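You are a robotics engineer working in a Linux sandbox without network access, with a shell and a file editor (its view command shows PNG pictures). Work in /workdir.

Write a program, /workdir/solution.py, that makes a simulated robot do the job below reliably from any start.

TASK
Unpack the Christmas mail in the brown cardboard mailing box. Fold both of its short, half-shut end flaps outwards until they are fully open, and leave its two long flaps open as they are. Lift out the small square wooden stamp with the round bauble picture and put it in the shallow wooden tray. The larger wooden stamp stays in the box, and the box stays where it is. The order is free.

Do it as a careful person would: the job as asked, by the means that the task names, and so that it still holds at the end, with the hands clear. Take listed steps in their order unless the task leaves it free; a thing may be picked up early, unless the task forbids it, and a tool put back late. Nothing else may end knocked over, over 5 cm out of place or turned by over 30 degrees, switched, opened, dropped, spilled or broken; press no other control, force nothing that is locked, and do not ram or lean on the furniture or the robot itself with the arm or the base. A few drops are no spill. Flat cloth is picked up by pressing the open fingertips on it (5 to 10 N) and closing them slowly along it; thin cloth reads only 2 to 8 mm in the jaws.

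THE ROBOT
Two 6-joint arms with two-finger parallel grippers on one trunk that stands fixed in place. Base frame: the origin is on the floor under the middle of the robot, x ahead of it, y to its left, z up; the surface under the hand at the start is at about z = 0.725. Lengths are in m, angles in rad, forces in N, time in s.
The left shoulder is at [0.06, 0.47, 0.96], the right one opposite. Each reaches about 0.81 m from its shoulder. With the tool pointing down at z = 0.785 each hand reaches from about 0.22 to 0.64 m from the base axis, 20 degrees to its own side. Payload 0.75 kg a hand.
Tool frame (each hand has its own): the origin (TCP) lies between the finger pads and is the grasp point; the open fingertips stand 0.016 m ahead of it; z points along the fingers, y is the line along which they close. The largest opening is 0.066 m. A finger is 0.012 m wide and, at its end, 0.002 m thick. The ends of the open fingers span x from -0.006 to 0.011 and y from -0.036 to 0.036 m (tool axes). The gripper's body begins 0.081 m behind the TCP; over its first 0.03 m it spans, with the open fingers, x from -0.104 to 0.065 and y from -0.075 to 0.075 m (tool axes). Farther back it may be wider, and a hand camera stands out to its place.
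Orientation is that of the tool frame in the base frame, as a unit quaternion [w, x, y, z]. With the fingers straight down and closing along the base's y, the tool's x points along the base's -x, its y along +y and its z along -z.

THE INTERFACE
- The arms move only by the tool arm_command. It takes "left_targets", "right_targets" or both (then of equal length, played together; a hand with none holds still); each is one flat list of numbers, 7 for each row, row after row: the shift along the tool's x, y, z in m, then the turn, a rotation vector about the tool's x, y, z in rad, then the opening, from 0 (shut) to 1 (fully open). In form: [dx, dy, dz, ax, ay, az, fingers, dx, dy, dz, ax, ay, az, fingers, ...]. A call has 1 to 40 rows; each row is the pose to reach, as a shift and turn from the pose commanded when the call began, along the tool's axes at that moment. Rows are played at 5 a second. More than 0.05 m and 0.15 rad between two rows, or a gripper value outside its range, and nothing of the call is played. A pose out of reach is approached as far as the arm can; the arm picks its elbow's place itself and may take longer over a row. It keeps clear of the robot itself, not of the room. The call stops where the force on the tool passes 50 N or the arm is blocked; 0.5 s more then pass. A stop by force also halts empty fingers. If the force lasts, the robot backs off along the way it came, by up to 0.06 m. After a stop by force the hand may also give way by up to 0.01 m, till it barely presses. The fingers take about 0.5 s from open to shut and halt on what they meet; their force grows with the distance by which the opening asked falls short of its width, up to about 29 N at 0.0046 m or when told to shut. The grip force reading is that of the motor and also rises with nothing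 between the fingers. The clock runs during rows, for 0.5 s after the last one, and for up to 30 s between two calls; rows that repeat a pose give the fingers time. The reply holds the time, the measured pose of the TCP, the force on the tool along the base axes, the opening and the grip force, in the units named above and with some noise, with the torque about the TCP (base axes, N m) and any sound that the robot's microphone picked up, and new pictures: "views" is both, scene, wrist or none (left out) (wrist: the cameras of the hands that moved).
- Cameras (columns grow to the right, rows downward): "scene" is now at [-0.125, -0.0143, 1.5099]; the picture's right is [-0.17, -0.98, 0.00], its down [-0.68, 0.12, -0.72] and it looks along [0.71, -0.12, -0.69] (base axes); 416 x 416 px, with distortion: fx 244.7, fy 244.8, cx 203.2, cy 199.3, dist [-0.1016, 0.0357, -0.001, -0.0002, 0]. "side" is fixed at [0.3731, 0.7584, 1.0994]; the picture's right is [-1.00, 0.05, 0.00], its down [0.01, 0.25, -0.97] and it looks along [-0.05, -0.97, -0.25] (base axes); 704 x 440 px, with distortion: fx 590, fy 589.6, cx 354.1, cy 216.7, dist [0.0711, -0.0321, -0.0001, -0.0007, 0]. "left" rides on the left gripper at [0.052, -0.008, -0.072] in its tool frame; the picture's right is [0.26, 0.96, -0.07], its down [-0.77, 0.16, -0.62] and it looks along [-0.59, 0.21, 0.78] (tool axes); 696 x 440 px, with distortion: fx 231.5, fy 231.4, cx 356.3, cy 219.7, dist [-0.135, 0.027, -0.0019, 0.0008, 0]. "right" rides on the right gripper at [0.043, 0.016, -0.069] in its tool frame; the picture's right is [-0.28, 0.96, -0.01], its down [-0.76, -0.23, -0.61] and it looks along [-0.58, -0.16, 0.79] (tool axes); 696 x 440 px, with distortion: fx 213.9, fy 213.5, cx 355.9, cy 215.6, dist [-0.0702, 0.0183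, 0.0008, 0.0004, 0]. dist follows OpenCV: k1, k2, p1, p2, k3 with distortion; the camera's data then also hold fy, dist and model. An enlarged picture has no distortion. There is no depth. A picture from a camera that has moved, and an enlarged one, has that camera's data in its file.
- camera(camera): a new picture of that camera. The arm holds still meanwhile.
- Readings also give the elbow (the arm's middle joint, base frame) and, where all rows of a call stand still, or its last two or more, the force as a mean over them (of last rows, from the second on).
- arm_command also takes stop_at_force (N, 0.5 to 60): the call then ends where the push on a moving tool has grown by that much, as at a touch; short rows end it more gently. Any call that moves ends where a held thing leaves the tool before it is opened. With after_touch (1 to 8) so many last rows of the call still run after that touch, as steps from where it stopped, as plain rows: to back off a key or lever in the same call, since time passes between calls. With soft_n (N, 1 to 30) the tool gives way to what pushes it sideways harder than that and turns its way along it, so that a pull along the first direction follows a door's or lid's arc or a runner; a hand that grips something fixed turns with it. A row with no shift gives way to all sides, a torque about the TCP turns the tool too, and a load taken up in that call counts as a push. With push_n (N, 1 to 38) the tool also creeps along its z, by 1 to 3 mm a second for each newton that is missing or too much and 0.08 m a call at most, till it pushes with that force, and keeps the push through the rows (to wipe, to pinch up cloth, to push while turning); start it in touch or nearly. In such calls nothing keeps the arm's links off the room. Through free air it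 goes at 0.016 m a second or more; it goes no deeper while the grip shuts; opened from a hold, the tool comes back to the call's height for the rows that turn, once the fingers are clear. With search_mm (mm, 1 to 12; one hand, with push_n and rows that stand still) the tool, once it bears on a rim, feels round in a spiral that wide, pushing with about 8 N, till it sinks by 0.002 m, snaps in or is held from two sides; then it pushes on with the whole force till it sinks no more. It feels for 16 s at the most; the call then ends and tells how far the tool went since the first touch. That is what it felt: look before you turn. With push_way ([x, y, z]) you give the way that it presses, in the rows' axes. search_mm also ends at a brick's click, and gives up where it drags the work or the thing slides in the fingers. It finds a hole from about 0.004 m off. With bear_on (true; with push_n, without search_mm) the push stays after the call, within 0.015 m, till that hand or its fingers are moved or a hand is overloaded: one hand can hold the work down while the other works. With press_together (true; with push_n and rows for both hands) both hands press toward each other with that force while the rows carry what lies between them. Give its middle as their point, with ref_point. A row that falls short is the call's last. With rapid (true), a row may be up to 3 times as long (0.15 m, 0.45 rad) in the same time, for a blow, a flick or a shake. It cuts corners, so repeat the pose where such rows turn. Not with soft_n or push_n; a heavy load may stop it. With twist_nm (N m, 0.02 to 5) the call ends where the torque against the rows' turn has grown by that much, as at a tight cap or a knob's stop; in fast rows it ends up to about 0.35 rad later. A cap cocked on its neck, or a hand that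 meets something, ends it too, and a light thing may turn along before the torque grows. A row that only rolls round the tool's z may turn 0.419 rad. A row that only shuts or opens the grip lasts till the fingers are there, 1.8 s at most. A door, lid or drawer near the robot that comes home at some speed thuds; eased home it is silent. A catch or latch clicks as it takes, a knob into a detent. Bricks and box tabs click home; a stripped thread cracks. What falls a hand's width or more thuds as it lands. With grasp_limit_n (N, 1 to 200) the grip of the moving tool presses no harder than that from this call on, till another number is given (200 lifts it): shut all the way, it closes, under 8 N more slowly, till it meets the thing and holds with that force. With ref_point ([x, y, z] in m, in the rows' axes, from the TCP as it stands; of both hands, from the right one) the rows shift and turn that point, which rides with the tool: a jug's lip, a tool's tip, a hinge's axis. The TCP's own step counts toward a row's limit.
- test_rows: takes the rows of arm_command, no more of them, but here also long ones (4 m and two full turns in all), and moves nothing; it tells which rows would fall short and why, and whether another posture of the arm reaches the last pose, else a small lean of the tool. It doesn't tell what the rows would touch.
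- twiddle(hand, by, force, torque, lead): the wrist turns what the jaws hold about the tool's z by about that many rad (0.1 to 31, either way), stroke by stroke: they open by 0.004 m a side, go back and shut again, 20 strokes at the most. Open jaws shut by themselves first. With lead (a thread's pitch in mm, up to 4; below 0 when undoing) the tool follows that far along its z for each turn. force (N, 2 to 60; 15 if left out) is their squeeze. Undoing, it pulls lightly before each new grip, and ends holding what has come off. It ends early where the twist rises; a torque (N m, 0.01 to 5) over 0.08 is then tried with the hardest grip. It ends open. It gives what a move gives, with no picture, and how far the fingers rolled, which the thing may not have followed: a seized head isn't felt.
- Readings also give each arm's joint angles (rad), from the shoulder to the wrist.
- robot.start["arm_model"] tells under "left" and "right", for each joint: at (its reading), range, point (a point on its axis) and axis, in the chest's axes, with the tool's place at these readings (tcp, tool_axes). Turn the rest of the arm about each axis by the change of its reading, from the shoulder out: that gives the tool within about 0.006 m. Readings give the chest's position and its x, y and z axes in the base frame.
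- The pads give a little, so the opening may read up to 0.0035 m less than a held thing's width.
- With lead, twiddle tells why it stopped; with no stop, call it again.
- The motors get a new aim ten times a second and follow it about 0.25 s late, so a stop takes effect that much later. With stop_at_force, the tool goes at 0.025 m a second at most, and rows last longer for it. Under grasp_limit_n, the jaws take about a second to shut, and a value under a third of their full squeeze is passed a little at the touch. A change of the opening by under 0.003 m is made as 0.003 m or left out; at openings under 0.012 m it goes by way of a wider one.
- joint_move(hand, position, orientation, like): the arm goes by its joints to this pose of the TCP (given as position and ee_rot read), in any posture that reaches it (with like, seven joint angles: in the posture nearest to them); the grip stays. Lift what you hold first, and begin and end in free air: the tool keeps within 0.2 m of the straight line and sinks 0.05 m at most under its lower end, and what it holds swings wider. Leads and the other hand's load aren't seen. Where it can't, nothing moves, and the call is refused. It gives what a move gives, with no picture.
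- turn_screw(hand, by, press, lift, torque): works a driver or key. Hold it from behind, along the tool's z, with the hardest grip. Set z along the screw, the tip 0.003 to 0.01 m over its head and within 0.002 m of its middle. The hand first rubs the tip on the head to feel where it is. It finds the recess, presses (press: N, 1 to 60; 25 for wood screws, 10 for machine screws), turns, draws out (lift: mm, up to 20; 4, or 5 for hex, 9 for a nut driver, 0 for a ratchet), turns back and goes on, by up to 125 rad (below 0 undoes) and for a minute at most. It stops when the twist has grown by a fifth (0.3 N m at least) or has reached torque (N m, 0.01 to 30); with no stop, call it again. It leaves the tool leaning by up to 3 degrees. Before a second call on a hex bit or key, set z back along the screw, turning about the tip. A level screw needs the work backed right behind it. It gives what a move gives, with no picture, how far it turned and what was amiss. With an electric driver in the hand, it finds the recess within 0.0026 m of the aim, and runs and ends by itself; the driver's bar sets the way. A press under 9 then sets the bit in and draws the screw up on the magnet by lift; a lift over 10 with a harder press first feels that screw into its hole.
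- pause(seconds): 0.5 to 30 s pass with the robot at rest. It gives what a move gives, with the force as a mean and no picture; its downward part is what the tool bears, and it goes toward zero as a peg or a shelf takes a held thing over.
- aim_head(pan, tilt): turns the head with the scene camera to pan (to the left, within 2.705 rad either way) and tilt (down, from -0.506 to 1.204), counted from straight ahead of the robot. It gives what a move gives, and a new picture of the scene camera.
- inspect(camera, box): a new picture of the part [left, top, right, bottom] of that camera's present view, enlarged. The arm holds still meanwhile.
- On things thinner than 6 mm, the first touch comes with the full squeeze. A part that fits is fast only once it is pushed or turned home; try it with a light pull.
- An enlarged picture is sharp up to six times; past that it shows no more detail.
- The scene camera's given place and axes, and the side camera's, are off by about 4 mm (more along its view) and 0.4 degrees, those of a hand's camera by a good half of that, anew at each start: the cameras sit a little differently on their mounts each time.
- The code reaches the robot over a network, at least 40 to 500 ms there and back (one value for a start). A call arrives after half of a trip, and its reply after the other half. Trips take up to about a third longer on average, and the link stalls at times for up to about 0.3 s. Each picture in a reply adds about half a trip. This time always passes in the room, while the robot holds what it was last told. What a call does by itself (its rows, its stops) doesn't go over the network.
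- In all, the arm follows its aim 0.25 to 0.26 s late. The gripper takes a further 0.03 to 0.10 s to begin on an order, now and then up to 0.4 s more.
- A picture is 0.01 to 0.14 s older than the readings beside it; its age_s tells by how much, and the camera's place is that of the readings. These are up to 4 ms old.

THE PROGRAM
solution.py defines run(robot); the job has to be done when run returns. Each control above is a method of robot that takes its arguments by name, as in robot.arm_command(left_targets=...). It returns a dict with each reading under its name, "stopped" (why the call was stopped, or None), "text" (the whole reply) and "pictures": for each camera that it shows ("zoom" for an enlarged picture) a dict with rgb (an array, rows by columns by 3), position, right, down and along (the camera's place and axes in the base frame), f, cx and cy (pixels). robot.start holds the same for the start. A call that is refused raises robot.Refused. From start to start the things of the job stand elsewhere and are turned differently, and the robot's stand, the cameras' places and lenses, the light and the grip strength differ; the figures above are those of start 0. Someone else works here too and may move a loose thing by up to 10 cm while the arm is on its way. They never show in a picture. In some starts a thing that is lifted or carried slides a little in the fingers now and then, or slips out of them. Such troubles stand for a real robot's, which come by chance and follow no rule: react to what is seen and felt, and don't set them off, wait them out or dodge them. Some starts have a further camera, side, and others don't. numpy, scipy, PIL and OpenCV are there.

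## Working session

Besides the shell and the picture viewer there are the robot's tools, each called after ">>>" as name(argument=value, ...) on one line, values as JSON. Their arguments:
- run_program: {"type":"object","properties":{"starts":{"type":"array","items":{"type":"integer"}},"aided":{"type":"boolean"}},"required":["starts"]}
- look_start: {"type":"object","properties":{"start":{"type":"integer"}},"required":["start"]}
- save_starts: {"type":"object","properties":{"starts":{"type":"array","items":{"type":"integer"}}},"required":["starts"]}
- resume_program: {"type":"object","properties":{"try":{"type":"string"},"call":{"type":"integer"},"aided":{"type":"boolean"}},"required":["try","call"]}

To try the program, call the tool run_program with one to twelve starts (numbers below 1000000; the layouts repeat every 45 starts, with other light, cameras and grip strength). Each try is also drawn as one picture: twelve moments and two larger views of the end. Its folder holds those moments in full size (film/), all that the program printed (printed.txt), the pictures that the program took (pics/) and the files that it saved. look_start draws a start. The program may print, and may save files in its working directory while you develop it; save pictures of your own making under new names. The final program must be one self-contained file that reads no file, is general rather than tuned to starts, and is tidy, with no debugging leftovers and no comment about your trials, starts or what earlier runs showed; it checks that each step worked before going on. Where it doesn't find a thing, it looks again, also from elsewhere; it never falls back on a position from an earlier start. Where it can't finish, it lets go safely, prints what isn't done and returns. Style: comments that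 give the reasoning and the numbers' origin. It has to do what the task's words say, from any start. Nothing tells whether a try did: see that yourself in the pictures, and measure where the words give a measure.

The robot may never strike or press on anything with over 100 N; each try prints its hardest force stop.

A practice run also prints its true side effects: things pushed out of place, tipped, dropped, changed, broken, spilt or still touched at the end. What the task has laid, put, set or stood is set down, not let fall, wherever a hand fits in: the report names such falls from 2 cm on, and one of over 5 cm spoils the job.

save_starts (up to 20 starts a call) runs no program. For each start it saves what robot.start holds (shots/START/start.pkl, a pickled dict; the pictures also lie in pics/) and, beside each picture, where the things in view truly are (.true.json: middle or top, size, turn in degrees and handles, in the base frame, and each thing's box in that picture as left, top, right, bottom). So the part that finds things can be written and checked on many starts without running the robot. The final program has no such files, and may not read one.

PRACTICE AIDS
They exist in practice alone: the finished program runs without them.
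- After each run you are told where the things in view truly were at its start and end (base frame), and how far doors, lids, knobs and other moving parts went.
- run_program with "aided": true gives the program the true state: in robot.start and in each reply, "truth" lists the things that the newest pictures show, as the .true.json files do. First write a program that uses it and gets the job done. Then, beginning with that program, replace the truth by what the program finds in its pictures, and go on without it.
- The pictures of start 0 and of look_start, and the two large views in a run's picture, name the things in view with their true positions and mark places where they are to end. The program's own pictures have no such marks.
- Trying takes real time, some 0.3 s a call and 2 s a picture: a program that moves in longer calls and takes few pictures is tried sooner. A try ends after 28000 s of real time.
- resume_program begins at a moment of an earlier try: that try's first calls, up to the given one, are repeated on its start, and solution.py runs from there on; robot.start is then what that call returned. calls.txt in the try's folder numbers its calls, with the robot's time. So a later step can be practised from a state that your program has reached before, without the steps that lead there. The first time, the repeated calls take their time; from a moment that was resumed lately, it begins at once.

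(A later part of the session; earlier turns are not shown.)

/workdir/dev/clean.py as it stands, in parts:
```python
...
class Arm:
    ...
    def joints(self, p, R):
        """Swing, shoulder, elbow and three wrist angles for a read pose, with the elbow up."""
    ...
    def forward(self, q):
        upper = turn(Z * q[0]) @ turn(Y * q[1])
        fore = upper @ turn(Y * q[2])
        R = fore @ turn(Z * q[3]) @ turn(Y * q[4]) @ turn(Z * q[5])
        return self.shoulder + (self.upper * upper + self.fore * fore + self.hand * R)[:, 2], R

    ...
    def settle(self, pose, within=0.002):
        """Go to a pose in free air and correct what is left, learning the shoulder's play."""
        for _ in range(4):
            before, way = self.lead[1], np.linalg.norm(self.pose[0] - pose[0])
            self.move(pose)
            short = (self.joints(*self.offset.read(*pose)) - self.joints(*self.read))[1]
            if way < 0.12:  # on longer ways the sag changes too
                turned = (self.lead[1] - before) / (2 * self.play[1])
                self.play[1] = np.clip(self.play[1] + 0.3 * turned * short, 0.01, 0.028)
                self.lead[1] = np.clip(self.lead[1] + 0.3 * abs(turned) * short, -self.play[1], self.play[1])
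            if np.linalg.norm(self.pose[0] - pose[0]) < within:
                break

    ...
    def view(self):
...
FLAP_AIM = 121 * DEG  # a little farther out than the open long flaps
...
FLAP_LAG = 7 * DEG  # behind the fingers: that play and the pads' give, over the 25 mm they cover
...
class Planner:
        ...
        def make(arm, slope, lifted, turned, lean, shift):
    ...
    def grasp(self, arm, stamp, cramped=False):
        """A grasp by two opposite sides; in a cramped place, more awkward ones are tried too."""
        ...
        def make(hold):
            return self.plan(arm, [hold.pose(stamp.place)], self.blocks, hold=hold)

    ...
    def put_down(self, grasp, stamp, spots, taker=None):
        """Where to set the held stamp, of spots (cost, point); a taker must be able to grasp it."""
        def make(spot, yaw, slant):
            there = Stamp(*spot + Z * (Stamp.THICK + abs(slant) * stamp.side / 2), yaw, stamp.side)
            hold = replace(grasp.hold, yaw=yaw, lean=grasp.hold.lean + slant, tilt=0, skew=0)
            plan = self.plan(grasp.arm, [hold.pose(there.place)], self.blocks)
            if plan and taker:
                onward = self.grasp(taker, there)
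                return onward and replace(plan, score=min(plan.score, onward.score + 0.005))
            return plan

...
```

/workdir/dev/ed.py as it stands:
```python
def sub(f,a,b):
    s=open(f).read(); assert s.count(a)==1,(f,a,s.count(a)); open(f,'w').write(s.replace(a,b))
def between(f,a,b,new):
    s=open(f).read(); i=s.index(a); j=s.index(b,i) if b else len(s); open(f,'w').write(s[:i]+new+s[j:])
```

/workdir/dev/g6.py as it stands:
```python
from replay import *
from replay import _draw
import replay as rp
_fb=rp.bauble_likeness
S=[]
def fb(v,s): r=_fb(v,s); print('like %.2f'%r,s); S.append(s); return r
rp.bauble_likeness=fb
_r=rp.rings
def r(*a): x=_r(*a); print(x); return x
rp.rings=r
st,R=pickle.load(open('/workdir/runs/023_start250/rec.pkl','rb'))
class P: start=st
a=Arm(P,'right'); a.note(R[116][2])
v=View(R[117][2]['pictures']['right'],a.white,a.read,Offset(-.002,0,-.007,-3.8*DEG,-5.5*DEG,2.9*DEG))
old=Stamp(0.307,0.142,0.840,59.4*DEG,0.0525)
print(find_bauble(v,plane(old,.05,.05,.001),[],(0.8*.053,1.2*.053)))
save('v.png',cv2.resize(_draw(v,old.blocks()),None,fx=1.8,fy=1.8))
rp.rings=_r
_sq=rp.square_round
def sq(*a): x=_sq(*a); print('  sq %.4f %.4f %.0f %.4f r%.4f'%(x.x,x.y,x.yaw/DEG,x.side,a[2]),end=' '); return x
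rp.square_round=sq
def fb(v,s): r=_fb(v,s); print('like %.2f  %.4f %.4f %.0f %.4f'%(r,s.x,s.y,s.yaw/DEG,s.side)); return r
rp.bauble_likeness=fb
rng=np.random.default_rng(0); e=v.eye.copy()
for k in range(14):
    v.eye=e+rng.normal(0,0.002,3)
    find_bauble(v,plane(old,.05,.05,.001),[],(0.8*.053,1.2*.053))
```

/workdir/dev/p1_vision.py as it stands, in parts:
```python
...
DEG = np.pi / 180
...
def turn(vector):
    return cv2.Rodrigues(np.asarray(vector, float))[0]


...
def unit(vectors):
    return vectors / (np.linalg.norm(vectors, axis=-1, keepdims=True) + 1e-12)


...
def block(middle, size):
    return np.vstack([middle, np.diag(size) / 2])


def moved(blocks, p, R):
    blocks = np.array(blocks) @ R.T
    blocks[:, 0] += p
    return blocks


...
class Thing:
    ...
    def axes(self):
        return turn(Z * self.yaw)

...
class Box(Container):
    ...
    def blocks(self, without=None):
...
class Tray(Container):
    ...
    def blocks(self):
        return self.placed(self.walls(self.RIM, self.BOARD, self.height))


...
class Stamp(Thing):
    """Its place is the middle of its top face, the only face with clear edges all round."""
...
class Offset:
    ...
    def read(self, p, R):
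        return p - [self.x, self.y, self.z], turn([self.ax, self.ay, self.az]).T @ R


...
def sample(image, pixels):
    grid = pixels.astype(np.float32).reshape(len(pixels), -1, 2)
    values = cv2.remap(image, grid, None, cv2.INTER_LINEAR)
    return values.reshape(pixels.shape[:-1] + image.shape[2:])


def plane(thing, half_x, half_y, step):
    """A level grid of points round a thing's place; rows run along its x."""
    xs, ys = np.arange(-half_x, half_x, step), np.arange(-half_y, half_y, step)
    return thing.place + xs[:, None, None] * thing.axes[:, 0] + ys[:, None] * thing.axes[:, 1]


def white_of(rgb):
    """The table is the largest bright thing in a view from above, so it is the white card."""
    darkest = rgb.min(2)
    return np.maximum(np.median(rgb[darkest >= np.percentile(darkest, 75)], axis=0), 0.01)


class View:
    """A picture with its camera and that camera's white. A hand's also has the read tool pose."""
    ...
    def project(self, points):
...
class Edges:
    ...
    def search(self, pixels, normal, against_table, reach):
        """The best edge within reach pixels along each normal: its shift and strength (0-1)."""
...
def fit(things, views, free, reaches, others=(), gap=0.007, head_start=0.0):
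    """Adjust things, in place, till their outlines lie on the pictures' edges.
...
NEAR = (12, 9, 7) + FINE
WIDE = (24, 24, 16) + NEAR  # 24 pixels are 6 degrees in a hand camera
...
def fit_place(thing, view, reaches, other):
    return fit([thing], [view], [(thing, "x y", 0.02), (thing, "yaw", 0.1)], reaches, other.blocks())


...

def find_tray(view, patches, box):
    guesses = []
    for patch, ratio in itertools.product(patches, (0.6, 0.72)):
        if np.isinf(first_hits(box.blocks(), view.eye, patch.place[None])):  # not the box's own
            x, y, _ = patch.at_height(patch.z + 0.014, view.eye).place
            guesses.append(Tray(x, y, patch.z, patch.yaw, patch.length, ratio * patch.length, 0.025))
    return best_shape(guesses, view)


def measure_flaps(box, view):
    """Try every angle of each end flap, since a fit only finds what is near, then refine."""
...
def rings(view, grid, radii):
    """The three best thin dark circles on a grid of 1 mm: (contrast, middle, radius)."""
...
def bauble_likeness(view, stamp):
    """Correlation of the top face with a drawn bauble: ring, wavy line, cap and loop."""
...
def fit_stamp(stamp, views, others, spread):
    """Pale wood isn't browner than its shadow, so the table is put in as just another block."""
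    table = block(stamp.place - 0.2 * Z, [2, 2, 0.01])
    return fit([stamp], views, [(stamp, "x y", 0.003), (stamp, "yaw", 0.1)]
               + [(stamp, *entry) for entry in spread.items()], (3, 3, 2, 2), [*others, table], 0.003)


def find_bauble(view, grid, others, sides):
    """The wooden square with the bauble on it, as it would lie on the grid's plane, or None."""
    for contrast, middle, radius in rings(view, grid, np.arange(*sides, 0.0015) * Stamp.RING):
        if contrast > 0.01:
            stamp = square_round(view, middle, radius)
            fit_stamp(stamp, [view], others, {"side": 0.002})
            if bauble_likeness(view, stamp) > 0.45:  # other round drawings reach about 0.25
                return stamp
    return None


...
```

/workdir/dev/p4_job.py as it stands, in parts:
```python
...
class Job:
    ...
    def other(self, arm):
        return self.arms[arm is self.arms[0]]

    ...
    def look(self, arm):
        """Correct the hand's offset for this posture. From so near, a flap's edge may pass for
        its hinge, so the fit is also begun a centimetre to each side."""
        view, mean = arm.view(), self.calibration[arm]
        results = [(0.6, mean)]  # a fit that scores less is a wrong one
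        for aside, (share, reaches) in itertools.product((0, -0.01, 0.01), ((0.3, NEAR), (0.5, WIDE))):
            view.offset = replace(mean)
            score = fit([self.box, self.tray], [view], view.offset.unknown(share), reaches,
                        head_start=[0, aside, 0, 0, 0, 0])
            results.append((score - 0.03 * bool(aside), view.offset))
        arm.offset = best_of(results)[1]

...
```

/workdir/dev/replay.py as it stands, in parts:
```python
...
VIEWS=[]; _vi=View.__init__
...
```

```bash
cd /workdir/dev && python3 - <<'E'
from ed import *
between('p1_vision.py','def square_round(','def fit_stamp(','''def bauble_likeness(view, stamp):
    """Correlation of the top face with a drawn bauble: ring, wavy line, cap and loop."""
    drawing = np.zeros((200, 200), np.float32)  # 200 pixels to the side, the cap downwards
    middle, radius = 100 - round(200 * Stamp.RING_SHIFT), round(200 * Stamp.RING)
    across = np.arange(-radius, radius)
    wave = np.c_[100 + across, middle + 2 + 10 * np.cos(across / 11)]
    cv2.circle(drawing, (100, middle), radius, 1, 3)
    cv2.polylines(drawing, [np.int32(wave)], False, 1, 3)
    cv2.rectangle(drawing, (88, middle + radius), (112, middle + radius + 20), 1, -1)
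    cv2.circle(drawing, (100, middle + radius + 31), 11, 1, 3)
    drawing = cv2.resize(drawing, (50, 50), interpolation=cv2.INTER_AREA)[3:-3, 3:-3]
    grid = plane(stamp, 0.4301 * stamp.side, 0.4301 * stamp.side, stamp.side / 50)
    seen = -sample(view.tone, view.project(grid))[..., 0]
    drawing, seen = (cv2.GaussianBlur(image, (0, 0), 1.2) - cv2.GaussianBlur(image, (0, 0), 4)
                     for image in (drawing, seen))
    return unit(drawing.ravel()) @ unit(seen.ravel())


def square_round(view, middle, radius):
    """The stamp's top face round a ring. The step in tone along its border tells its size and
    turn; which of the four sides the cap is on, the picture tells better."""
    normals = np.array([X, Y, -X, -Y])[:, None]
    border = normals / 2 + np.linspace(-0.42, 0.42, 12)[:, None] * np.cross(Z, normals)

    def square(yaw, side):
        return Stamp(*(middle + Stamp.RING_SHIFT * side * turn(Z * yaw) @ X), yaw, side)

    def contrast(stamp):
        points = stamp.side * border + np.multiply.outer([-0.0015, 0.0015], normals)
        inner, outer = sample(view.tone, view.project(stamp.place + points @ stamp.axes.T))
        return np.sqrt(np.linalg.norm((inner - outer).mean(1), axis=1)).sum()

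    sides = np.array([0.96, 1.0, 1.04]) * radius / Stamp.RING
    best = max((square(yaw * DEG, side) for yaw in range(0, 360, 4) for side in sides), key=contrast)
    return max((square(best.yaw + quarter * np.pi / 2, best.side) for quarter in range(4)),
               key=lambda stamp: bauble_likeness(view, stamp))


''')
E
timeout 300 python3 g6.py | grep -o "sq.*" ; cat > g7.py <<'E'
from replay import *
import re
T=[];F=[]
for d in sorted(glob.glob('/workdir/runs/02[03]*')+glob.glob('/workdir/runs/01[89]*'))[int(sys.argv[1])::2]:
    st,R=pickle.load(open(d+'/rec.pkl','rb')); L=open(d+'/log.txt').read().split('\n')
    white=white_of(st['pictures']['scene']['rgb'])
    for l in L:
        m=re.search(r'< (stamp_outside|stamp_in_box|sight_stamp None) Stamp\(([-\d.]+) ([-\d.]+) ([-\d.]+) y([-\d.]+) s([\d.]+)',l)
        if not m: continue
        n=int(l.split()[0]); g=[float(x) for x in m.groups()[1:]]; s=Stamp(*g[:3],0,g[4]); VIEWS.clear()
        cam,pic=list(R[n-1][2]['pictures'].items())[0]
        v=View(pic,white if cam=='zoom' else white_of(st['pictures'][cam]['rgb']))
        out=[]
        for c,mid,r in rings(v,plane(s,.12,.12,.001),np.arange(.032,.064,.0015)*Stamp.RING):
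            if c>0.005:
                q=square_round(v,mid,r); fit_stamp(q,[v],[],{"side":.002}); out.append((bauble_likeness(v,q),c))
        out.sort(reverse=True); T.append((round(float(out[0][0]),2),round(out[0][1],3),d[-3:],n,cam)); F+=[(round(float(o[0]),2),round(o[1],3),d[-3:],n,cam) for o in out[1:]]
print(len(T),sorted(T)[:6]); print(sorted(T,key=lambda t:t[1])[:4]); print(len(F),sorted(F)[-6:])
E
(timeout 500 python3 g7.py 0 > o1.txt 2>&1 & timeout 500 python3 g7.py 1 > o2.txt 2>&1; wait); cat o1.txt o2.txt
```

```text
sq 0.3095 0.1444 60 0.0544 r0.0166 like 0.79  0.3091 0.1442 59 0.0543
sq 0.3090 0.1435 60 0.0544 r0.0166 like 0.79  0.3089 0.1430 59 0.0540
sq 0.3100 0.1452 60 0.0529 r0.0162 like 0.79  0.3101 0.1445 59 0.0526
sq 0.3057 0.1418 60 0.0522 r0.0166 like 0.79  0.3057 0.1420 59 0.0534
sq 0.3020 0.1416 60 0.0514 r0.0157 like 0.81  0.3023 0.1410 58 0.0513
sq 0.3071 0.1422 60 0.0529 r0.0162 like 0.79  0.3064 0.1418 59 0.0530
sq 0.3091 0.1457 60 0.0529 r0.0162 like 0.79  0.3087 0.1453 59 0.0532
sq 0.3112 0.1434 420 0.0544 r0.0166 like 0.79  0.3115 0.1431 419 0.0541
sq 0.3098 0.1429 60 0.0529 r0.0162 like 0.79  0.3093 0.1427 59 0.0526
sq 0.3063 0.1428 420 0.0544 r0.0166 like 0.79  0.3066 0.1427 419 0.0537
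sq 0.3062 0.1427 60 0.0522 r0.0166 like 0.79  0.3059 0.1426 59 0.0531
sq 0.3100 0.1453 60 0.0544 r0.0166 like 0.79  0.3096 0.1446 59 0.0539
sq 0.3073 0.1445 60 0.0537 r0.0171 like 0.79  0.3076 0.1443 59 0.0543
sq 0.3132 0.1447 60 0.0559 r0.0171 like 0.79  0.3131 0.1438 59 0.0556
103 [(0.77, 0.112, '247', 118, 'right'), (0.8, 0.135, '235', 120, 'right'), (0.8, 0.141, '225', 114, 'zoom'), (0.8, 0.141, '239', 113, 'right'), (0.81, 0.106, '216', 114, 'right'), (0.81, 0.139, '247', 111, 'zoom')]
[(0.83, 0.03, '229', 95, 'left'), (0.87, 0.049, '237', 87, 'left'), (0.89, 0.064, '218', 101, 'left'), (0.87, 0.065, '216', 83, 'left')]
30 [(0.22, 0.016, '229', 147, 'zoom'), (0.23, 0.016, '231', 151, 'zoom'), (0.25, 0.023, '222', 94, 'left'), (0.29, 0.008, '249', 138, 'zoom'), (0.29, 0.015, '231', 107, 'left'), (0.3, 0.011, '212', 142, 'zoom')]
109 [(0.7, 0.146, '246', 124, 'right'), (0.71, 0.057, '250', 131, 'right'), (0.73, 0.13, '226', 123, 'right'), (0.75, 0.207, '228', 118, 'right'), (0.78, 0.112, '213', 114, 'right'), (0.78, 0.158, '221', 117, 'right')]
[(0.85, 0.035, '232', 83, 'left'), (0.85, 0.049, '238', 86, 'left'), (0.71, 0.057, '250', 131, 'right'), (0.87, 0.064, '234', 88, 'left')]
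35 [(0.28, 0.007, '215', 92, 'left'), (0.28, 0.007, '226', 123, 'right'), (0.28, 0.015, '224', 96, 'left'), (0.29, 0.006, '234', 95, 'left'), (0.29, 0.009, '244', 90, 'left'), (0.3, 0.014, '224', 116, 'zoom')]
```

```bash
cd /workdir/dev && python3 - <<'E'
from ed import *
sub('p1_vision.py',"> 0.45:  # other round drawings reach about 0.25","> 0.45:  # it gives 0.7 or more, other drawings 0.3")
E
awk 'length>100{print FILENAME":"FNR": "$0}' p?_*.py; python3 -m pyflakes --version; python3 -m pycodestyle --version; python3 -m black --version
```

```text
p1_vision.py:233:     bracket = moved([block([0, 0, 0], [0.046, 0.044, 0.024])], [-0.084, 0, -0.112], turn(25 * DEG * Y))
p1_vision.py:500:     return fit([thing], [view], [(thing, "x y", 0.02), (thing, "yaw", 0.1)], reaches, other.blocks())
p1_vision.py:568:             guesses.append(Tray(x, y, patch.z, patch.yaw, patch.length, ratio * patch.length, 0.025))
p1_vision.py:643:     best = max((square(yaw * DEG, side) for yaw in range(0, 360, 4) for side in sides), key=contrast)
p1_vision.py:652:                + [(stamp, *entry) for entry in spread.items()], (3, 3, 2, 2), [*others, table], 0.003)
p2_arm.py:34:         self.read = np.array(reply[self.side + "_position"]), Rotation.from_quat([*xyz, w]).as_matrix()
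p2_arm.py:91:             count = int(max(np.linalg.norm(goal - p), 0.27 * max(turning, *np.abs(change))) / step) + 1
p2_arm.py:95:                 path.append(self.joints(p + share * (goal - p), self.forward(q + share * change)[1]))
p2_arm.py:133:                 self.lead[1] = np.clip(self.lead[1] + 0.3 * abs(turned) * short, -self.play[1], self.play[1])
p3_plan.py:73:         """Straight up, with a pose every 4 cm or so, since the hand may have to lean as it rises."""
p3_plan.py:143:                 for angle in np.linspace(slope, turned + FLAP_LAG, 2 + int((turned - slope) / 0.35)):
p3_plan.py:158:             stages.append((cost + 0.01 * (short > 0) + 0.035 * short, slope, 50 * DEG, FLAP_AIM - short))
p3_plan.py:159:         choices = itertools.product(arms, set(stages), np.arange(0, 41, 8) * DEG, np.arange(-2, 3) * 0.012)
p3_plan.py:197:         return best_plan([(cost + 0.001 * abs(by) + 0.04 * abs(slant), spot, grasp.hold.yaw + by, slant)
p4_job.py:72:         middle = np.clip(self.head.project(point), reach, np.array(self.head.brown.shape[::-1]) - reach)
p4_job.py:85:         self.head = View(self.robot.aim_head(pan=float(pan), tilt=0.9)["pictures"]["scene"], self.white)
p4_job.py:106:             if measure_flaps(box, box_view) > 0.75 and fit_place(tray, tray_view, reaches, box) > 0.7:
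p4_job.py:203:         for aside, (share, reaches) in itertools.product((0, -0.01, 0.01), ((0.3, NEAR), (0.5, WIDE))):
python3.13: No module named pyflakes
python3.13: No module named pycodestyle
python3.13: No module named black
```

```bash
cd /workdir/dev && python3 - <<'E'
from ed import *
V,A,P,J='p1_vision.py','p2_arm.py','p3_plan.py','p4_job.py'
sub(V,'''    bracket = moved([block([0, 0, 0], [0.046, 0.044, 0.024])], [-0.084, 0, -0.112], turn(25 * DEG * Y))
''','''    bracket = moved([block([0, 0, 0], [0.046, 0.044, 0.024])], [-0.084, 0, -0.112],
                    turn(25 * DEG * Y))
''')
sub(V,'''    return fit([thing], [view], [(thing, "x y", 0.02), (thing, "yaw", 0.1)], reaches, other.blocks())
''','''    free = [(thing, "x y", 0.02), (thing, "yaw", 0.1)]
    return fit([thing], [view], free, reaches, other.blocks())
''')
sub(V,'''            guesses.append(Tray(x, y, patch.z, patch.yaw, patch.length, ratio * patch.length, 0.025))
''','''            size = patch.length, ratio * patch.length, 0.025
            guesses.append(Tray(x, y, patch.z, patch.yaw, *size))
''')
sub(V,'''def find_tray(view, patches, box):
''','''def find_tray(view, patches, box):
    """A shallow tray, some 25 mm high, covers about as much table as it stands on."""
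''')
sub(V,'''    best = max((square(yaw * DEG, side) for yaw in range(0, 360, 4) for side in sides), key=contrast)
''','''    squares = [square(yaw, side) for yaw in np.arange(0, 360, 4) * DEG for side in sides]
    best = max(squares, key=contrast)
''')
sub(V,'''    return fit([stamp], views, [(stamp, "x y", 0.003), (stamp, "yaw", 0.1)]
               + [(stamp, *entry) for entry in spread.items()], (3, 3, 2, 2), [*others, table], 0.003)
''','''    free = [(stamp, *entry) for entry in {"x y": 0.003, "yaw": 0.1, **spread}.items()]
    return fit([stamp], views, free, (3, 3, 2, 2), [*others, table], gap=0.003)
''')
sub(A,'''        self.read = np.array(reply[self.side + "_position"]), Rotation.from_quat([*xyz, w]).as_matrix()
''','''        axes = Rotation.from_quat([*xyz, w]).as_matrix()
        self.read = np.array(reply[self.side + "_position"]), axes
''')
sub(A,'''            count = int(max(np.linalg.norm(goal - p), 0.27 * max(turning, *np.abs(change))) / step) + 1
''','''            way = max(np.linalg.norm(goal - p), 0.27 * max(turning, *np.abs(change)))
            count = int(way / step) + 1
''')
sub(A,'''                path.append(self.joints(p + share * (goal - p), self.forward(q + share * change)[1]))
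''','''                _, R = self.forward(q + share * change)
                path.append(self.joints(p + share * (goal - p), R))
''')
sub(A,'''                self.play[1] = np.clip(self.play[1] + 0.3 * turned * short, 0.01, 0.028)
                self.lead[1] = np.clip(self.lead[1] + 0.3 * abs(turned) * short, -self.play[1], self.play[1])
''','''                self.play[1] = play = np.clip(self.play[1] + 0.3 * turned * short, 0.01, 0.028)
                self.lead[1] = np.clip(self.lead[1] + 0.3 * abs(turned) * short, -play, play)
''')
sub(P,'''"""Straight up, with a pose every 4 cm or so, since the hand may have to lean as it rises."""''','''"""Straight up, with a pose every 4 cm, since the hand may have to lean as it rises."""''')
sub(P,'''                for angle in np.linspace(slope, turned + FLAP_LAG, 2 + int((turned - slope) / 0.35)):
''','''                count = 2 + int((turned - slope) / (20 * DEG))  # chords within 1 mm of the arc
                for angle in np.linspace(slope, turned + FLAP_LAG, count):
''')
sub(P,'''            stages.append((cost + 0.01 * (short > 0) + 0.035 * short, slope, 50 * DEG, FLAP_AIM - short))
        choices = itertools.product(arms, set(stages), np.arange(0, 41, 8) * DEG, np.arange(-2, 3) * 0.012)
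''','''            cost += 0.01 * (short > 0) + 0.035 * short
            stages.append((cost, slope, 50 * DEG, FLAP_AIM - short))
        leans, shifts = np.arange(0, 41, 8) * DEG, np.arange(-2, 3) * 0.012
        choices = itertools.product(arms, set(stages), leans, shifts)
''')
sub(P,'''        def make(spot, yaw, slant):
''','''        def make(spot, by, slant):
            yaw = grasp.hold.yaw + by
''')
sub(P,'spot, grasp.hold.yaw + by, slant)','spot, by, slant)')
sub(J,'''        middle = np.clip(self.head.project(point), reach, np.array(self.head.brown.shape[::-1]) - reach)
''','''        size = np.array(self.head.rgb.shape[1::-1])
        middle = np.clip(self.head.project(point), reach, size - reach)
''')
sub(J,'''        self.head = View(self.robot.aim_head(pan=float(pan), tilt=0.9)["pictures"]["scene"], self.white)
''','''        reply = self.robot.aim_head(pan=float(pan), tilt=0.9)  # at the table, half a metre ahead
        self.head = View(reply["pictures"]["scene"], self.white)
''')
sub(J,'''            if measure_flaps(box, box_view) > 0.75 and fit_place(tray, tray_view, reaches, box) > 0.7:
''','''            if (measure_flaps(box, box_view) > 0.75
                    and fit_place(tray, tray_view, reaches, box) > 0.7):
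''')
sub(J,'''        for aside, (share, reaches) in itertools.product((0, -0.01, 0.01), ((0.3, NEAR), (0.5, WIDE))):
''','''        searches = (0.3, NEAR), (0.5, WIDE)
        for aside, (share, reaches) in itertools.product((0, -0.01, 0.01), searches):
''')
E
awk 'length>100{print FILENAME":"FNR": "$0}' p?_*.py; ./build.sh; wc -l clean.py
```

```text
1517 clean.py
```

>>> run_program(starts=[251,253,254,255,256,257,258,259,260,261,262,263])

```text
start 251: the program ran to its end; ended at 349 s after 157 calls; force stops 0; side effects: none; picture: runs/024_start251/film.png
truly, at the start (base frame, m): mailing box left flap middle [0.553, 0.315, 0.882], turned to 30.0 degrees (shut 0.0, open 112.0); mailing box right flap middle [0.544, 0.031, 0.882], turned to 30.0 degrees (shut 0.0, open 106.0); bauble stamp middle [0.548, 0.173, 0.84], turned -92.0 degrees; wooden stamp tray top [0.478, -0.277, 0.805], turned 4.0 degrees; snowflake stamp middle [0.364, -0.23, 0.817], turned -3.0 degrees; tree stamp middle [0.463, -0.223, 0.817], turned 0.0 degrees; mailing box front flap middle [0.473, 0.175, 0.898], turned to 116.0 degrees (shut 0.0, open 116.0); wooden stamp tray middle [0.478, -0.277, 0.812], turned 4.0 degrees; star stamp middle [0.562, -0.211, 0.817], turned 9.0 degrees; mailing box middle [0.548, 0.173, 0.835], turned -92.0 degrees; gingerbread stamp middle [0.548, 0.173, 0.815], turned -92.0 degrees; mailing box back flap middle [0.615, 0.171, 0.901], turned to 99.0 degrees (shut 0.0, open 99.0)
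truly, at the end (base frame, m): mailing box left flap middle [0.554, 0.356, 0.892], turned to 120.6 degrees (shut 0.0, open 112.0); mailing box right flap middle [0.542, -0.006, 0.891], turned to 123.3 degrees (shut 0.0, open 106.0); bauble stamp middle [0.562, -0.318, 0.817], turned -123.0 degrees; wooden stamp tray top [0.478, -0.277, 0.805], turned 4.0 degrees; ink mixing tile middle [0.549, -0.548, 0.802], turned -113.0 degrees; snowflake stamp middle [0.364, -0.23, 0.817], turned -3.0 degrees; wooden stamp tray middle [0.478, -0.277, 0.812], turned 4.0 degrees; mailing box front flap middle [0.472, 0.178, 0.898], turned to 116.4 degrees (shut 0.0, open 116.0); tree stamp middle [0.463, -0.223, 0.817], turned 0.0 degrees
truly, parts that move: mailing box left flap turns from 0 (shut) to 112 (open) degrees: 30 at the start, 30 to 120.6 on the way, 120.6 at the end; mailing box right flap turns from 0 (shut) to 106 (open) degrees: 30 at the start, 29.8 to 123.3 on the way, 123.3 at the end; mailing box front flap turns from 0 (shut) to 116 (open) degrees: 116 at the start, 116 to 116.4 on the way, 116.4 at the end; mailing box back flap turns from 0 (shut) to 99 (open) degrees: 99 at the start, 99 to 99.1 on the way, 99.1 at the end
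Done: both end flaps are open and the bauble stamp lies in the tray.

start 253: the program ran to its end; ended at 316 s after 138 calls; force stops 0; side effects: none; picture: runs/024_start253/film.png
truly, at the start (base frame, m): mailing box left flap middle [0.497, 0.31, 0.901], turned to 30.0 degrees (shut 0.0, open 112.0); mailing box right flap middle [0.524, 0.019, 0.901], turned to 30.0 degrees (shut 0.0, open 106.0); bauble stamp middle [0.51, 0.165, 0.851], turned -85.0 degrees; wooden stamp tray top [0.501, -0.248, 0.814], turned -6.0 degrees; mailing box front flap middle [0.433, 0.157, 0.918], turned to 116.0 degrees (shut 0.0, open 116.0); snowflake stamp middle [0.399, -0.18, 0.827], turned -13.0 degrees; mailing box back flap middle [0.579, 0.171, 0.921], turned to 99.0 degrees (shut 0.0, open 99.0); mailing box middle [0.51, 0.165, 0.849], turned -85.0 degrees; gingerbread stamp middle [0.51, 0.165, 0.825], turned -85.0 degrees; tree stamp middle [0.496, -0.19, 0.827], turned -10.0 degrees; wooden stamp tray middle [0.501, -0.248, 0.823], turned -6.0 degrees; star stamp middle [0.594, -0.195, 0.827], turned -1.0 degrees
truly, at the end (base frame, m): mailing box left flap middle [0.491, 0.354, 0.907], turned to 133.5 degrees (shut 0.0, open 112.0); mailing box right flap middle [0.529, -0.02, 0.911], turned to 122.3 degrees (shut 0.0, open 106.0); bauble stamp middle [0.498, -0.283, 0.827], turned -117.0 degrees; wooden stamp tray top [0.501, -0.248, 0.814], turned -6.0 degrees; mailing box front flap middle [0.433, 0.157, 0.918], turned to 116.1 degrees (shut 0.0, open 116.0); wooden stamp tray middle [0.501, -0.248, 0.823], turned -6.0 degrees; snowflake stamp middle [0.4, -0.18, 0.827], turned -13.0 degrees
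truly, parts that move: mailing box left flap turns from 0 (shut) to 112 (open) degrees: 30 at the start, 30 to 133.5 on the way, 133.5 at the end; mailing box right flap turns from 0 (shut) to 106 (open) degrees: 30 at the start, 29.9 to 123.2 on the way, 122.3 at the end; mailing box front flap turns from 0 (shut) to 116 (open) degrees: 116 at the start, 116 to 116.1 on the way, 116.1 at the end; mailing box back flap turns from 0 (shut) to 99 (open) degrees: 99 at the start, 99 to 99.1 on the way, 99.1 at the end
Done: both end flaps are open and the bauble stamp lies in the tray.

start 254: the program ran to its end; ended at 330 s after 142 calls; force stops 0; side effects: none; picture: runs/024_start254/film.png
truly, at the start (base frame, m): mailing box left flap middle [0.464, 0.253, 0.795], turned to 30.0 degrees (shut 0.0, open 112.0); mailing box right flap middle [0.49, -0.005, 0.795], turned to 30.0 degrees (shut 0.0, open 106.0); bauble stamp middle [0.477, 0.124, 0.756], turned -84.0 degrees; wooden stamp tray top [0.461, -0.28, 0.725], turned -156.0 degrees; mailing box front flap middle [0.409, 0.118, 0.81], turned to 116.0 degrees (shut 0.0, open 116.0); mailing box back flap middle [0.538, 0.131, 0.813], turned to 99.0 degrees (shut 0.0, open 99.0); mailing box middle [0.477, 0.124, 0.752], turned -84.0 degrees; gingerbread stamp middle [0.477, 0.124, 0.734], turned -84.0 degrees; wooden stamp tray middle [0.461, -0.28, 0.732], turned -156.0 degrees; tree stamp middle [0.488, -0.318, 0.736], turned -160.0 degrees; star stamp middle [0.415, -0.356, 0.736], turned -151.0 degrees; snowflake stamp middle [0.563, -0.284, 0.736], turned -162.0 degrees; white wrapping paper middle [0.72, 0.15, 0.739]
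truly, at the end (base frame, m): mailing box left flap middle [0.468, 0.282, 0.805], turned to 117.5 degrees (shut 0.0, open 112.0); mailing box right flap middle [0.49, -0.045, 0.805], turned to 117.9 degrees (shut 0.0, open 106.0); bauble stamp middle [0.455, -0.229, 0.736], turned 38.0 degrees; wooden stamp tray top [0.461, -0.279, 0.725], turned -156.0 degrees; star stamp middle [0.416, -0.356, 0.736], turned -151.0 degrees
truly, parts that move: mailing box left flap turns from 0 (shut) to 112 (open) degrees: 30 at the start, 30 to 119.7 on the way, 117.5 at the end; mailing box right flap turns from 0 (shut) to 106 (open) degrees: 30 at the start, 29.9 to 118.5 on the way, 117.9 at the end; mailing box front flap turns from 0 (shut) to 116 (open) degrees: 116 at the start, 116 to 116.2 on the way, 116.2 at the end; mailing box back flap turns from 0 (shut) to 99 (open) degrees: 99 at the start, 99 to 99.1 on the way, 99.1 at the end
Done: both end flaps are open and the bauble stamp lies in the tray.

start 255: the program ran to its end; ended at 323 s after 138 calls; force stops 0; side effects: none; picture: runs/024_start255/film.png
truly, at the start (base frame, m): mailing box left flap middle [0.544, 0.184, 0.786], turned to 30.0 degrees (shut 0.0, open 112.0); mailing box right flap middle [0.535, -0.059, 0.786], turned to 30.0 degrees (shut 0.0, open 106.0); bauble stamp middle [0.54, 0.062, 0.746], turned -92.0 degrees; wooden stamp tray top [0.437, -0.258, 0.718], turned -55.0 degrees; mailing box front flap middle [0.475, 0.065, 0.8], turned to 116.0 degrees (shut 0.0, open 116.0); snowflake stamp middle [0.418, -0.151, 0.728], turned -62.0 degrees; mailing box back flap middle [0.597, 0.06, 0.802], turned to 99.0 degrees (shut 0.0, open 99.0);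 mailing box middle [0.54, 0.062, 0.744], turned -92.0 degrees; gingerbread stamp middle [0.54, 0.062, 0.726], turned -92.0 degrees; tree stamp middle [0.469, -0.225, 0.728], turned -60.0 degrees; wooden stamp tray middle [0.437, -0.258, 0.725], turned -55.0 degrees; star stamp middle [0.523, -0.296, 0.728], turned -51.0 degrees; white wrapping paper middle [0.768, 0.056, 0.732]
truly, at the end (base frame, m): mailing box left flap middle [0.544, 0.219, 0.793], turned to 126.2 degrees (shut 0.0, open 112.0); mailing box right flap middle [0.542, -0.091, 0.795], turned to 119.4 degrees (shut 0.0, open 106.0); bauble stamp middle [0.452, -0.325, 0.728], turned -95.0 degrees; wooden stamp tray top [0.438, -0.258, 0.718], turned -55.0 degrees; ink mixing tile middle [0.515, -0.592, 0.715], turned -87.0 degrees
truly, parts that move: mailing box left flap turns from 0 (shut) to 112 (open) degrees: 30 at the start, 30 to 126.2 on the way, 126.2 at the end; mailing box right flap turns from 0 (shut) to 106 (open) degrees: 30 at the start, 29.8 to 122.2 on the way, 119.4 at the end; mailing box front flap turns from 0 (shut) to 116 (open) degrees: 116 at the start, 116 to 116.1 on the way, 116.1 at the end; mailing box back flap turns from 0 (shut) to 99 (open) degrees: 99 at the start, 99 to 99.1 on the way, 99.1 at the end
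Done: both end flaps are open and the bauble stamp lies in the tray.

start 256: the program ran to its end; ended at 381 s after 140 calls; force stops 0; side effects: none; picture: runs/024_start256/film.png
truly, at the start (base frame, m): mailing box left flap middle [0.467, 0.196, 0.77], turned to 30.0 degrees (shut 0.0, open 112.0); mailing box right flap middle [0.47, -0.06, 0.77], turned to 30.0 degrees (shut 0.0, open 106.0); bauble stamp middle [0.469, 0.068, 0.728], turned -89.0 degrees; wooden stamp tray top [0.399, -0.257, 0.699], turned 100.0 degrees; mailing box front flap middle [0.401, 0.067, 0.785], turned to 116.0 degrees (shut 0.0, open 116.0); star stamp middle [0.336, -0.193, 0.71], turned 105.0 degrees; mailing box back flap middle [0.529, 0.068, 0.787], turned to 99.0 degrees (shut 0.0, open 99.0); tree stamp middle [0.354, -0.274, 0.71], turned 95.0 degrees; wooden stamp tray middle [0.399, -0.257, 0.707], turned 100.0 degrees; mailing box middle [0.469, 0.068, 0.727], turned -89.0 degrees; gingerbread stamp middle [0.478, 0.069, 0.707], turned -92.0 degrees; snowflake stamp middle [0.368, -0.355, 0.71], turned 93.0 degrees
truly, at the end (base frame, m): mailing box left flap middle [0.461, 0.236, 0.778], turned to 123.4 degrees (shut 0.0, open 112.0); mailing box right flap middle [0.476, -0.091, 0.779], turned to 121.2 degrees (shut 0.0, open 106.0); bauble stamp middle [0.446, -0.271, 0.71], turned -90.0 degrees; wooden stamp tray top [0.399, -0.257, 0.699], turned 100.0 degrees; snowflake stamp middle [0.368, -0.355, 0.71], turned 93.0 degrees; ink mixing tile middle [0.496, -0.539, 0.697], turned -65.0 degrees
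truly, parts that move: mailing box left flap turns from 0 (shut) to 112 (open) degrees: 30 at the start, 30 to 123.4 on the way, 123.4 at the end; mailing box right flap turns from 0 (shut) to 106 (open) degrees: 30 at the start, 29.7 to 122.1 on the way, 121.2 at the end; mailing box front flap turns from 0 (shut) to 116 (open) degrees: 116 at the start, 116 to 116.3 on the way, 116.3 at the end; mailing box back flap turns from 0 (shut) to 99 (open) degrees: 99 at the start, 99 to 99.1 on the way, 99.1 at the end; embossing press lever turns from 0 (shut) to 23 (open) degrees: -0 at the start, -0 to -0 on the way, -0 at the end
Done: both end flaps are open and the bauble stamp lies in the tray.

start 257: the program ran to its end; ended at 332 s after 136 calls; force stops 0; side effects: none; picture: runs/024_start257/film.png
truly, at the start (base frame, m): mailing box left flap middle [0.506, 0.247, 0.902], turned to 30.0 degrees (shut 0.0, open 112.0); mailing box right flap middle [0.528, -0.039, 0.902], turned to 30.0 degrees (shut 0.0, open 106.0); bauble stamp middle [0.517, 0.104, 0.857], turned -86.0 degrees; wooden stamp tray top [0.533, -0.302, 0.823], turned -96.0 degrees; mailing box front flap middle [0.441, 0.098, 0.919], turned to 116.0 degrees (shut 0.0, open 116.0); mailing box back flap middle [0.584, 0.109, 0.922], turned to 99.0 degrees (shut 0.0, open 99.0); mailing box middle [0.517, 0.104, 0.854], turned -86.0 degrees; gingerbread stamp middle [0.517, 0.104, 0.833], turned -86.0 degrees; snowflake stamp middle [0.593, -0.209, 0.835], turned -103.0 degrees; wooden stamp tray middle [0.533, -0.302, 0.832], turned -96.0 degrees; tree stamp middle [0.584, -0.297, 0.835], turned -100.0 degrees; star stamp middle [0.579, -0.386, 0.835],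 turned -91.0 degrees
truly, at the end (base frame, m): mailing box left flap middle [0.499, 0.29, 0.908], turned to 135.8 degrees (shut 0.0, open 112.0); mailing box right flap middle [0.529, -0.081, 0.911], turned to 124.8 degrees (shut 0.0, open 106.0); bauble stamp middle [0.496, -0.351, 0.835], turned -86.0 degrees; wooden stamp tray top [0.534, -0.302, 0.823], turned -96.0 degrees; star stamp middle [0.579, -0.386, 0.835], turned -91.0 degrees; wooden stamp tray middle [0.534, -0.302, 0.832], turned -96.0 degrees; ink mixing tile middle [0.647, -0.567, 0.821], turned -135.0 degrees; tree stamp middle [0.584, -0.297, 0.835], turned -100.0 degrees
truly, parts that move: mailing box left flap turns from 0 (shut) to 112 (open) degrees: 30 at the start, 30 to 135.8 on the way, 135.8 at the end; mailing box right flap turns from 0 (shut) to 106 (open) degrees: 30 at the start, 29.9 to 124.8 on the way, 124.8 at the end; mailing box front flap turns from 0 (shut) to 116 (open) degrees: 116 at the start, 116 to 116.2 on the way, 116.2 at the end; mailing box back flap turns from 0 (shut) to 99 (open) degrees: 99 at the start, 99 to 99 on the way, 99 at the end
Done: both end flaps are open and the bauble stamp lies in the tray.

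start 258: the program ran to its end; ended at 346 s after 139 calls; force stops 0; side effects: none; picture: runs/024_start258/film.png
truly, at the start (base frame, m): mailing box left flap middle [0.455, 0.285, 0.788], turned to 30.0 degrees (shut 0.0, open 112.0); mailing box right flap middle [0.432, 0.042, 0.788], turned to 30.0 degrees (shut 0.0, open 106.0); bauble stamp middle [0.444, 0.164, 0.748], turned -95.0 degrees; wooden stamp tray top [0.504, -0.251, 0.715], turned -164.0 degrees; mailing box front flap middle [0.379, 0.17, 0.803], turned to 116.0 degrees (shut 0.0, open 116.0); mailing box back flap middle [0.501, 0.158, 0.805], turned to 99.0 degrees (shut 0.0, open 99.0); mailing box middle [0.444, 0.164, 0.744], turned -95.0 degrees; gingerbread stamp middle [0.444, 0.164, 0.725], turned -95.0 degrees; white wrapping paper middle [0.68, 0.217, 0.728]; wooden stamp tray middle [0.504, -0.251, 0.723], turned -164.0 degrees
truly, at the end (base frame, m): mailing box left flap middle [0.47, 0.308, 0.797], turned to 120.0 degrees (shut 0.0, open 112.0); mailing box right flap middle [0.429, 0.001, 0.797], turned to 118.9 degrees (shut 0.0, open 106.0); bauble stamp middle [0.452, -0.235, 0.727], turned 174.0 degrees; wooden stamp tray top [0.504, -0.25, 0.715], turned -164.0 degrees; star stamp middle [0.45, -0.317, 0.727], turned -159.0 degrees; ink mixing tile middle [0.55, -0.455, 0.713], turned -83.0 degrees
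truly, parts that move: mailing box left flap turns from 0 (shut) to 112 (open) degrees: 30 at the start, 30 to 122.7 on the way, 120 at the end; mailing box right flap turns from 0 (shut) to 106 (open) degrees: 30 at the start, 30 to 118.9 on the way, 118.9 at the end; mailing box front flap turns from 0 (shut) to 116 (open) degrees: 116 at the start, 116 to 116.1 on the way, 116.1 at the end; mailing box back flap turns from 0 (shut) to 99 (open) degrees: 99 at the start, 99 to 99 on the way, 99 at the end
Done: both end flaps are open and the bauble stamp lies in the tray.

start 259: the program ran to its end; ended at 376 s after 143 calls; force stops 0; side effects: none; picture: runs/024_start259/film.png
truly, at the start (base frame, m): mailing box left flap middle [0.457, 0.296, 0.874], turned to 30.0 degrees (shut 0.0, open 112.0); mailing box right flap middle [0.44, -0.008, 0.874], turned to 30.0 degrees (shut 0.0, open 106.0); bauble stamp middle [0.448, 0.144, 0.825], turned -93.0 degrees; wooden stamp tray top [0.388, -0.213, 0.788], turned -25.0 degrees; mailing box front flap middle [0.368, 0.149, 0.892], turned to 116.0 degrees (shut 0.0, open 116.0); snowflake stamp middle [0.311, -0.123, 0.801], turned -32.0 degrees; mailing box back flap middle [0.52, 0.14, 0.895], turned to 99.0 degrees (shut 0.0, open 99.0); tree stamp middle [0.399, -0.164, 0.801], turned -29.0 degrees; mailing box middle [0.448, 0.144, 0.822], turned -93.0 degrees; gingerbread stamp middle [0.448, 0.144, 0.799], turned -93.0 degrees; wooden stamp tray middle [0.388, -0.213, 0.796], turned -25.0 degrees; star stamp middle [0.489, -0.201, 0.801], turned -20.0 degrees; white wrapping paper middle [0.719, 0.177, 0.804]
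truly, at the end (base frame, m): mailing box left flap middle [0.456, 0.339, 0.884], turned to 122.3 degrees (shut 0.0, open 112.0); mailing box right flap middle [0.434, -0.049, 0.884], turned to 121.5 degrees (shut 0.0, open 106.0); bauble stamp middle [0.355, -0.224, 0.801], turned 88.0 degrees; wooden stamp tray top [0.388, -0.213, 0.788], turned -25.0 degrees; ink mixing tile middle [0.528, -0.611, 0.786], turned -80.0 degrees; mailing box front flap middle [0.364, 0.149, 0.892], turned to 116.2 degrees (shut 0.0, open 116.0); wooden stamp tray middle [0.388, -0.213, 0.796], turned -25.0 degrees
truly, parts that move: mailing box left flap turns from 0 (shut) to 112 (open) degrees: 30 at the start, 30 to 122.3 on the way, 122.3 at the end; mailing box right flap turns from 0 (shut) to 106 (open) degrees: 30 at the start, 29.9 to 121.5 on the way, 121.5 at the end; mailing box front flap turns from 0 (shut) to 116 (open) degrees: 116 at the start, 116 to 116.2 on the way, 116.2 at the end; mailing box back flap turns from 0 (shut) to 99 (open) degrees: 99 at the start, 99 to 99.1 on the way, 99.1 at the end
Done: both end flaps are open and the bauble stamp lies in the tray.

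start 260: the program ran to its end; ended at 355 s after 138 calls; force stops 0; side effects: none; picture: runs/024_start260/film.png
truly, at the start (base frame, m): mailing box left flap middle [0.526, 0.258, 0.82], turned to 30.0 degrees (shut 0.0, open 112.0); mailing box right flap middle [0.495, 0.011, 0.82], turned to 30.0 degrees (shut 0.0, open 106.0); bauble stamp middle [0.511, 0.134, 0.776], turned -97.0 degrees; wooden stamp tray top [0.465, -0.195, 0.741], turned 33.0 degrees; tree stamp middle [0.432, -0.16, 0.753], turned 29.0 degrees; mailing box front flap middle [0.445, 0.142, 0.836], turned to 116.0 degrees (shut 0.0, open 116.0); snowflake stamp middle [0.362, -0.206, 0.753], turned 26.0 degrees; star stamp middle [0.5, -0.111, 0.753], turned 38.0 degrees; wooden stamp tray middle [0.465, -0.195, 0.749], turned 33.0 degrees; mailing box back flap middle [0.569, 0.127, 0.838], turned to 99.0 degrees (shut 0.0, open 99.0); mailing box middle [0.511, 0.134, 0.773], turned -97.0 degrees; gingerbread stamp middle [0.511, 0.134, 0.752], turned -97.0 degrees; brown chipboard tag middle [0.677, -0.273, 0.736], turned -104.0 degrees
truly, at the end (base frame, m): mailing box left flap middle [0.531, 0.295, 0.828], turned to 125.3 degrees (shut 0.0, open 112.0); mailing box right flap middle [0.485, -0.021, 0.829], turned to 122.2 degrees (shut 0.0, open 106.0); bauble stamp middle [0.484, -0.225, 0.753], turned 142.0 degrees; wooden stamp tray top [0.465, -0.195, 0.741], turned 33.0 degrees; ink mixing tile middle [0.526, -0.511, 0.739], turned -153.0 degrees
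truly, parts that move: mailing box left flap turns from 0 (shut) to 112 (open) degrees: 30 at the start, 30 to 125.3 on the way, 125.3 at the end; mailing box right flap turns from 0 (shut) to 106 (open) degrees: 30 at the start, 29.8 to 124.5 on the way, 122.2 at the end; mailing box front flap turns from 0 (shut) to 116 (open) degrees: 116 at the start, 116 to 116.5 on the way, 116.5 at the end; mailing box back flap turns from 0 (shut) to 99 (open) degrees: 99 at the start, 99 to 99.1 on the way, 99.1 at the end
Done: both end flaps are open and the bauble stamp lies in the tray.

start 261: the program ran to its end; ended at 344 s after 145 calls; force stops 0; side effects: none; picture: runs/024_start261/film.png
truly, at the start (base frame, m): mailing box left flap middle [0.427, 0.267, 0.815], turned to 30.0 degrees (shut 0.0, open 112.0); mailing box right flap middle [0.466, 0.012, 0.815], turned to 30.0 degrees (shut 0.0, open 106.0); bauble stamp middle [0.446, 0.14, 0.77], turned -81.0 degrees; wooden stamp tray top [0.421, -0.229, 0.738], turned -38.0 degrees; snowflake stamp middle [0.368, -0.126, 0.749], turned -45.0 degrees; mailing box front flap middle [0.379, 0.13, 0.831], turned to 116.0 degrees (shut 0.0, open 116.0); tree stamp middle [0.443, -0.184, 0.749], turned -42.0 degrees; wooden stamp tray middle [0.421, -0.229, 0.746], turned -38.0 degrees; mailing box back flap middle [0.506, 0.149, 0.833], turned to 99.0 degrees (shut 0.0, open 99.0); mailing box middle [0.446, 0.14, 0.769], turned -81.0 degrees; gingerbread stamp middle [0.446, 0.14, 0.748], turned -81.0 degrees; star stamp middle [0.52, -0.239, 0.749], turned -33.0 degrees
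truly, at the end (base frame, m): mailing box left flap middle [0.422, 0.31, 0.823], turned to 127.2 degrees (shut 0.0, open 112.0); mailing box right flap middle [0.47, -0.017, 0.824], turned to 121.4 degrees (shut 0.0, open 106.0); bauble stamp middle [0.388, -0.243, 0.749], turned 160.0 degrees; wooden stamp tray top [0.421, -0.229, 0.738], turned -38.0 degrees; ink mixing tile middle [0.539, -0.517, 0.736], turned -70.0 degrees
truly, parts that move: mailing box left flap turns from 0 (shut) to 112 (open) degrees: 30 at the start, 30 to 127.2 on the way, 127.2 at the end; mailing box right flap turns from 0 (shut) to 106 (open) degrees: 30 at the start, 29.8 to 121.4 on the way, 121.4 at the end; mailing box front flap turns from 0 (shut) to 116 (open) degrees: 116 at the start, 116 to 116.3 on the way, 116.3 at the end; mailing box back flap turns from 0 (shut) to 99 (open) degrees: 99 at the start, 99 to 99.1 on the way, 99.1 at the end
Done: both end flaps are open and the bauble stamp lies in the tray.

start 262: the program ran to its end; ended at 352 s after 138 calls; force stops 0; side effects: none; picture: runs/024_start262/film.png
truly, at the start (base frame, m): mailing box left flap middle [0.452, 0.323, 0.813], turned to 30.0 degrees (shut 0.0, open 112.0); mailing box right flap middle [0.492, 0.077, 0.813], turned to 30.0 degrees (shut 0.0, open 106.0); bauble stamp middle [0.472, 0.2, 0.768], turned -81.0 degrees; wooden stamp tray top [0.455, -0.207, 0.735], turned -69.0 degrees; snowflake stamp middle [0.462, -0.098, 0.747], turned -76.0 degrees; mailing box front flap middle [0.407, 0.189, 0.828], turned to 116.0 degrees (shut 0.0, open 116.0); mailing box back flap middle [0.53, 0.209, 0.83], turned to 99.0 degrees (shut 0.0, open 99.0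); tree stamp middle [0.493, -0.182, 0.747], turned -74.0 degrees; wooden stamp tray middle [0.455, -0.207, 0.744], turned -69.0 degrees; mailing box middle [0.472, 0.2, 0.766], turned -81.0 degrees; gingerbread stamp middle [0.472, 0.2, 0.745], turned -81.0 degrees; star stamp middle [0.529, -0.263, 0.747], turned -65.0 degrees; brown chipboard tag middle [0.675, -0.144, 0.73], turned -27.0 degrees
truly, at the end (base frame, m): mailing box left flap middle [0.452, 0.354, 0.821], turned to 120.7 degrees (shut 0.0, open 112.0); mailing box right flap middle [0.489, 0.034, 0.818], turned to 134.3 degrees (shut 0.0, open 106.0); bauble stamp middle [0.449, -0.268, 0.747], turned -170.0 degrees; wooden stamp tray top [0.456, -0.206, 0.735], turned -69.0 degrees; mailing box front flap middle [0.404, 0.189, 0.828], turned to 116.2 degrees (shut 0.0, open 116.0)
truly, parts that move: mailing box left flap turns from 0 (shut) to 112 (open) degrees: 30 at the start, 30 to 120.7 on the way, 120.7 at the end; mailing box right flap turns from 0 (shut) to 106 (open) degrees: 30 at the start, 29.7 to 134.3 on the way, 134.3 at the end; mailing box front flap turns from 0 (shut) to 116 (open) degrees: 116 at the start, 116 to 116.2 on the way, 116.2 at the end; mailing box back flap turns from 0 (shut) to 99 (open) degrees: 99 at the start, 99 to 99.5 on the way, 99.5 at the end
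Done: both end flaps are open and the bauble stamp lies in the tray.

start 263: the program ran to its end; ended at 344 s after 135 calls; force stops 0; side effects: none; picture: runs/024_start263/film.png
truly, at the start (base frame, m): mailing box left flap middle [0.55, 0.334, 0.913], turned to 30.0 degrees (shut 0.0, open 112.0); mailing box right flap middle [0.52, 0.036, 0.913], turned to 30.0 degrees (shut 0.0, open 106.0); bauble stamp middle [0.535, 0.185, 0.864], turned -96.0 degrees; wooden stamp tray top [0.457, -0.129, 0.827], turned -178.0 degrees; mailing box front flap middle [0.456, 0.193, 0.931], turned to 116.0 degrees (shut 0.0, open 116.0); star stamp middle [0.375, -0.192, 0.84], turned -174.0 degrees; wooden stamp tray middle [0.457, -0.129, 0.836], turned -178.0 degrees; mailing box back flap middle [0.605, 0.178, 0.933], turned to 99.0 degrees (shut 0.0, open 99.0); mailing box middle [0.535, 0.185, 0.861], turned -96.0 degrees; tree stamp middle [0.469, -0.183, 0.84], turned 177.0 degrees; gingerbread stamp middle [0.535, 0.185, 0.838], turned -96.0 degrees; snowflake stamp middle [0.563, -0.181, 0.84], turned 175.0 degrees
truly, at the end (base frame, m): mailing box left flap middle [0.556, 0.376, 0.923], turned to 123.3 degrees (shut 0.0, open 112.0); mailing box right flap middle [0.511, -0.004, 0.922], turned to 124.3 degrees (shut 0.0, open 106.0); bauble stamp middle [0.363, -0.074, 0.84], turned -157.0 degrees; wooden stamp tray top [0.457, -0.129, 0.827], turned -178.0 degrees; ink mixing tile middle [0.562, -0.574, 0.824], turned -63.0 degrees; mailing box front flap middle [0.455, 0.195, 0.93], turned to 116.2 degrees (shut 0.0, open 116.0); star stamp middle [0.375, -0.192, 0.84], turned -173.0 degrees
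truly, parts that move: mailing box left flap turns from 0 (shut) to 112 (open) degrees: 30 at the start, 30 to 123.3 on the way, 123.3 at the end; mailing box right flap turns from 0 (shut) to 106 (open) degrees: 30 at the start, 29.8 to 124.3 on the way, 124.3 at the end; mailing box front flap turns from 0 (shut) to 116 (open) degrees: 116 at the start, 116 to 116.2 on the way, 116.2 at the end; mailing box back flap turns from 0 (shut) to 99 (open) degrees: 99 at the start, 99 to 99.1 on the way, 99.1 at the end
Done: both end flaps are open and the bauble stamp lies in the tray.
```

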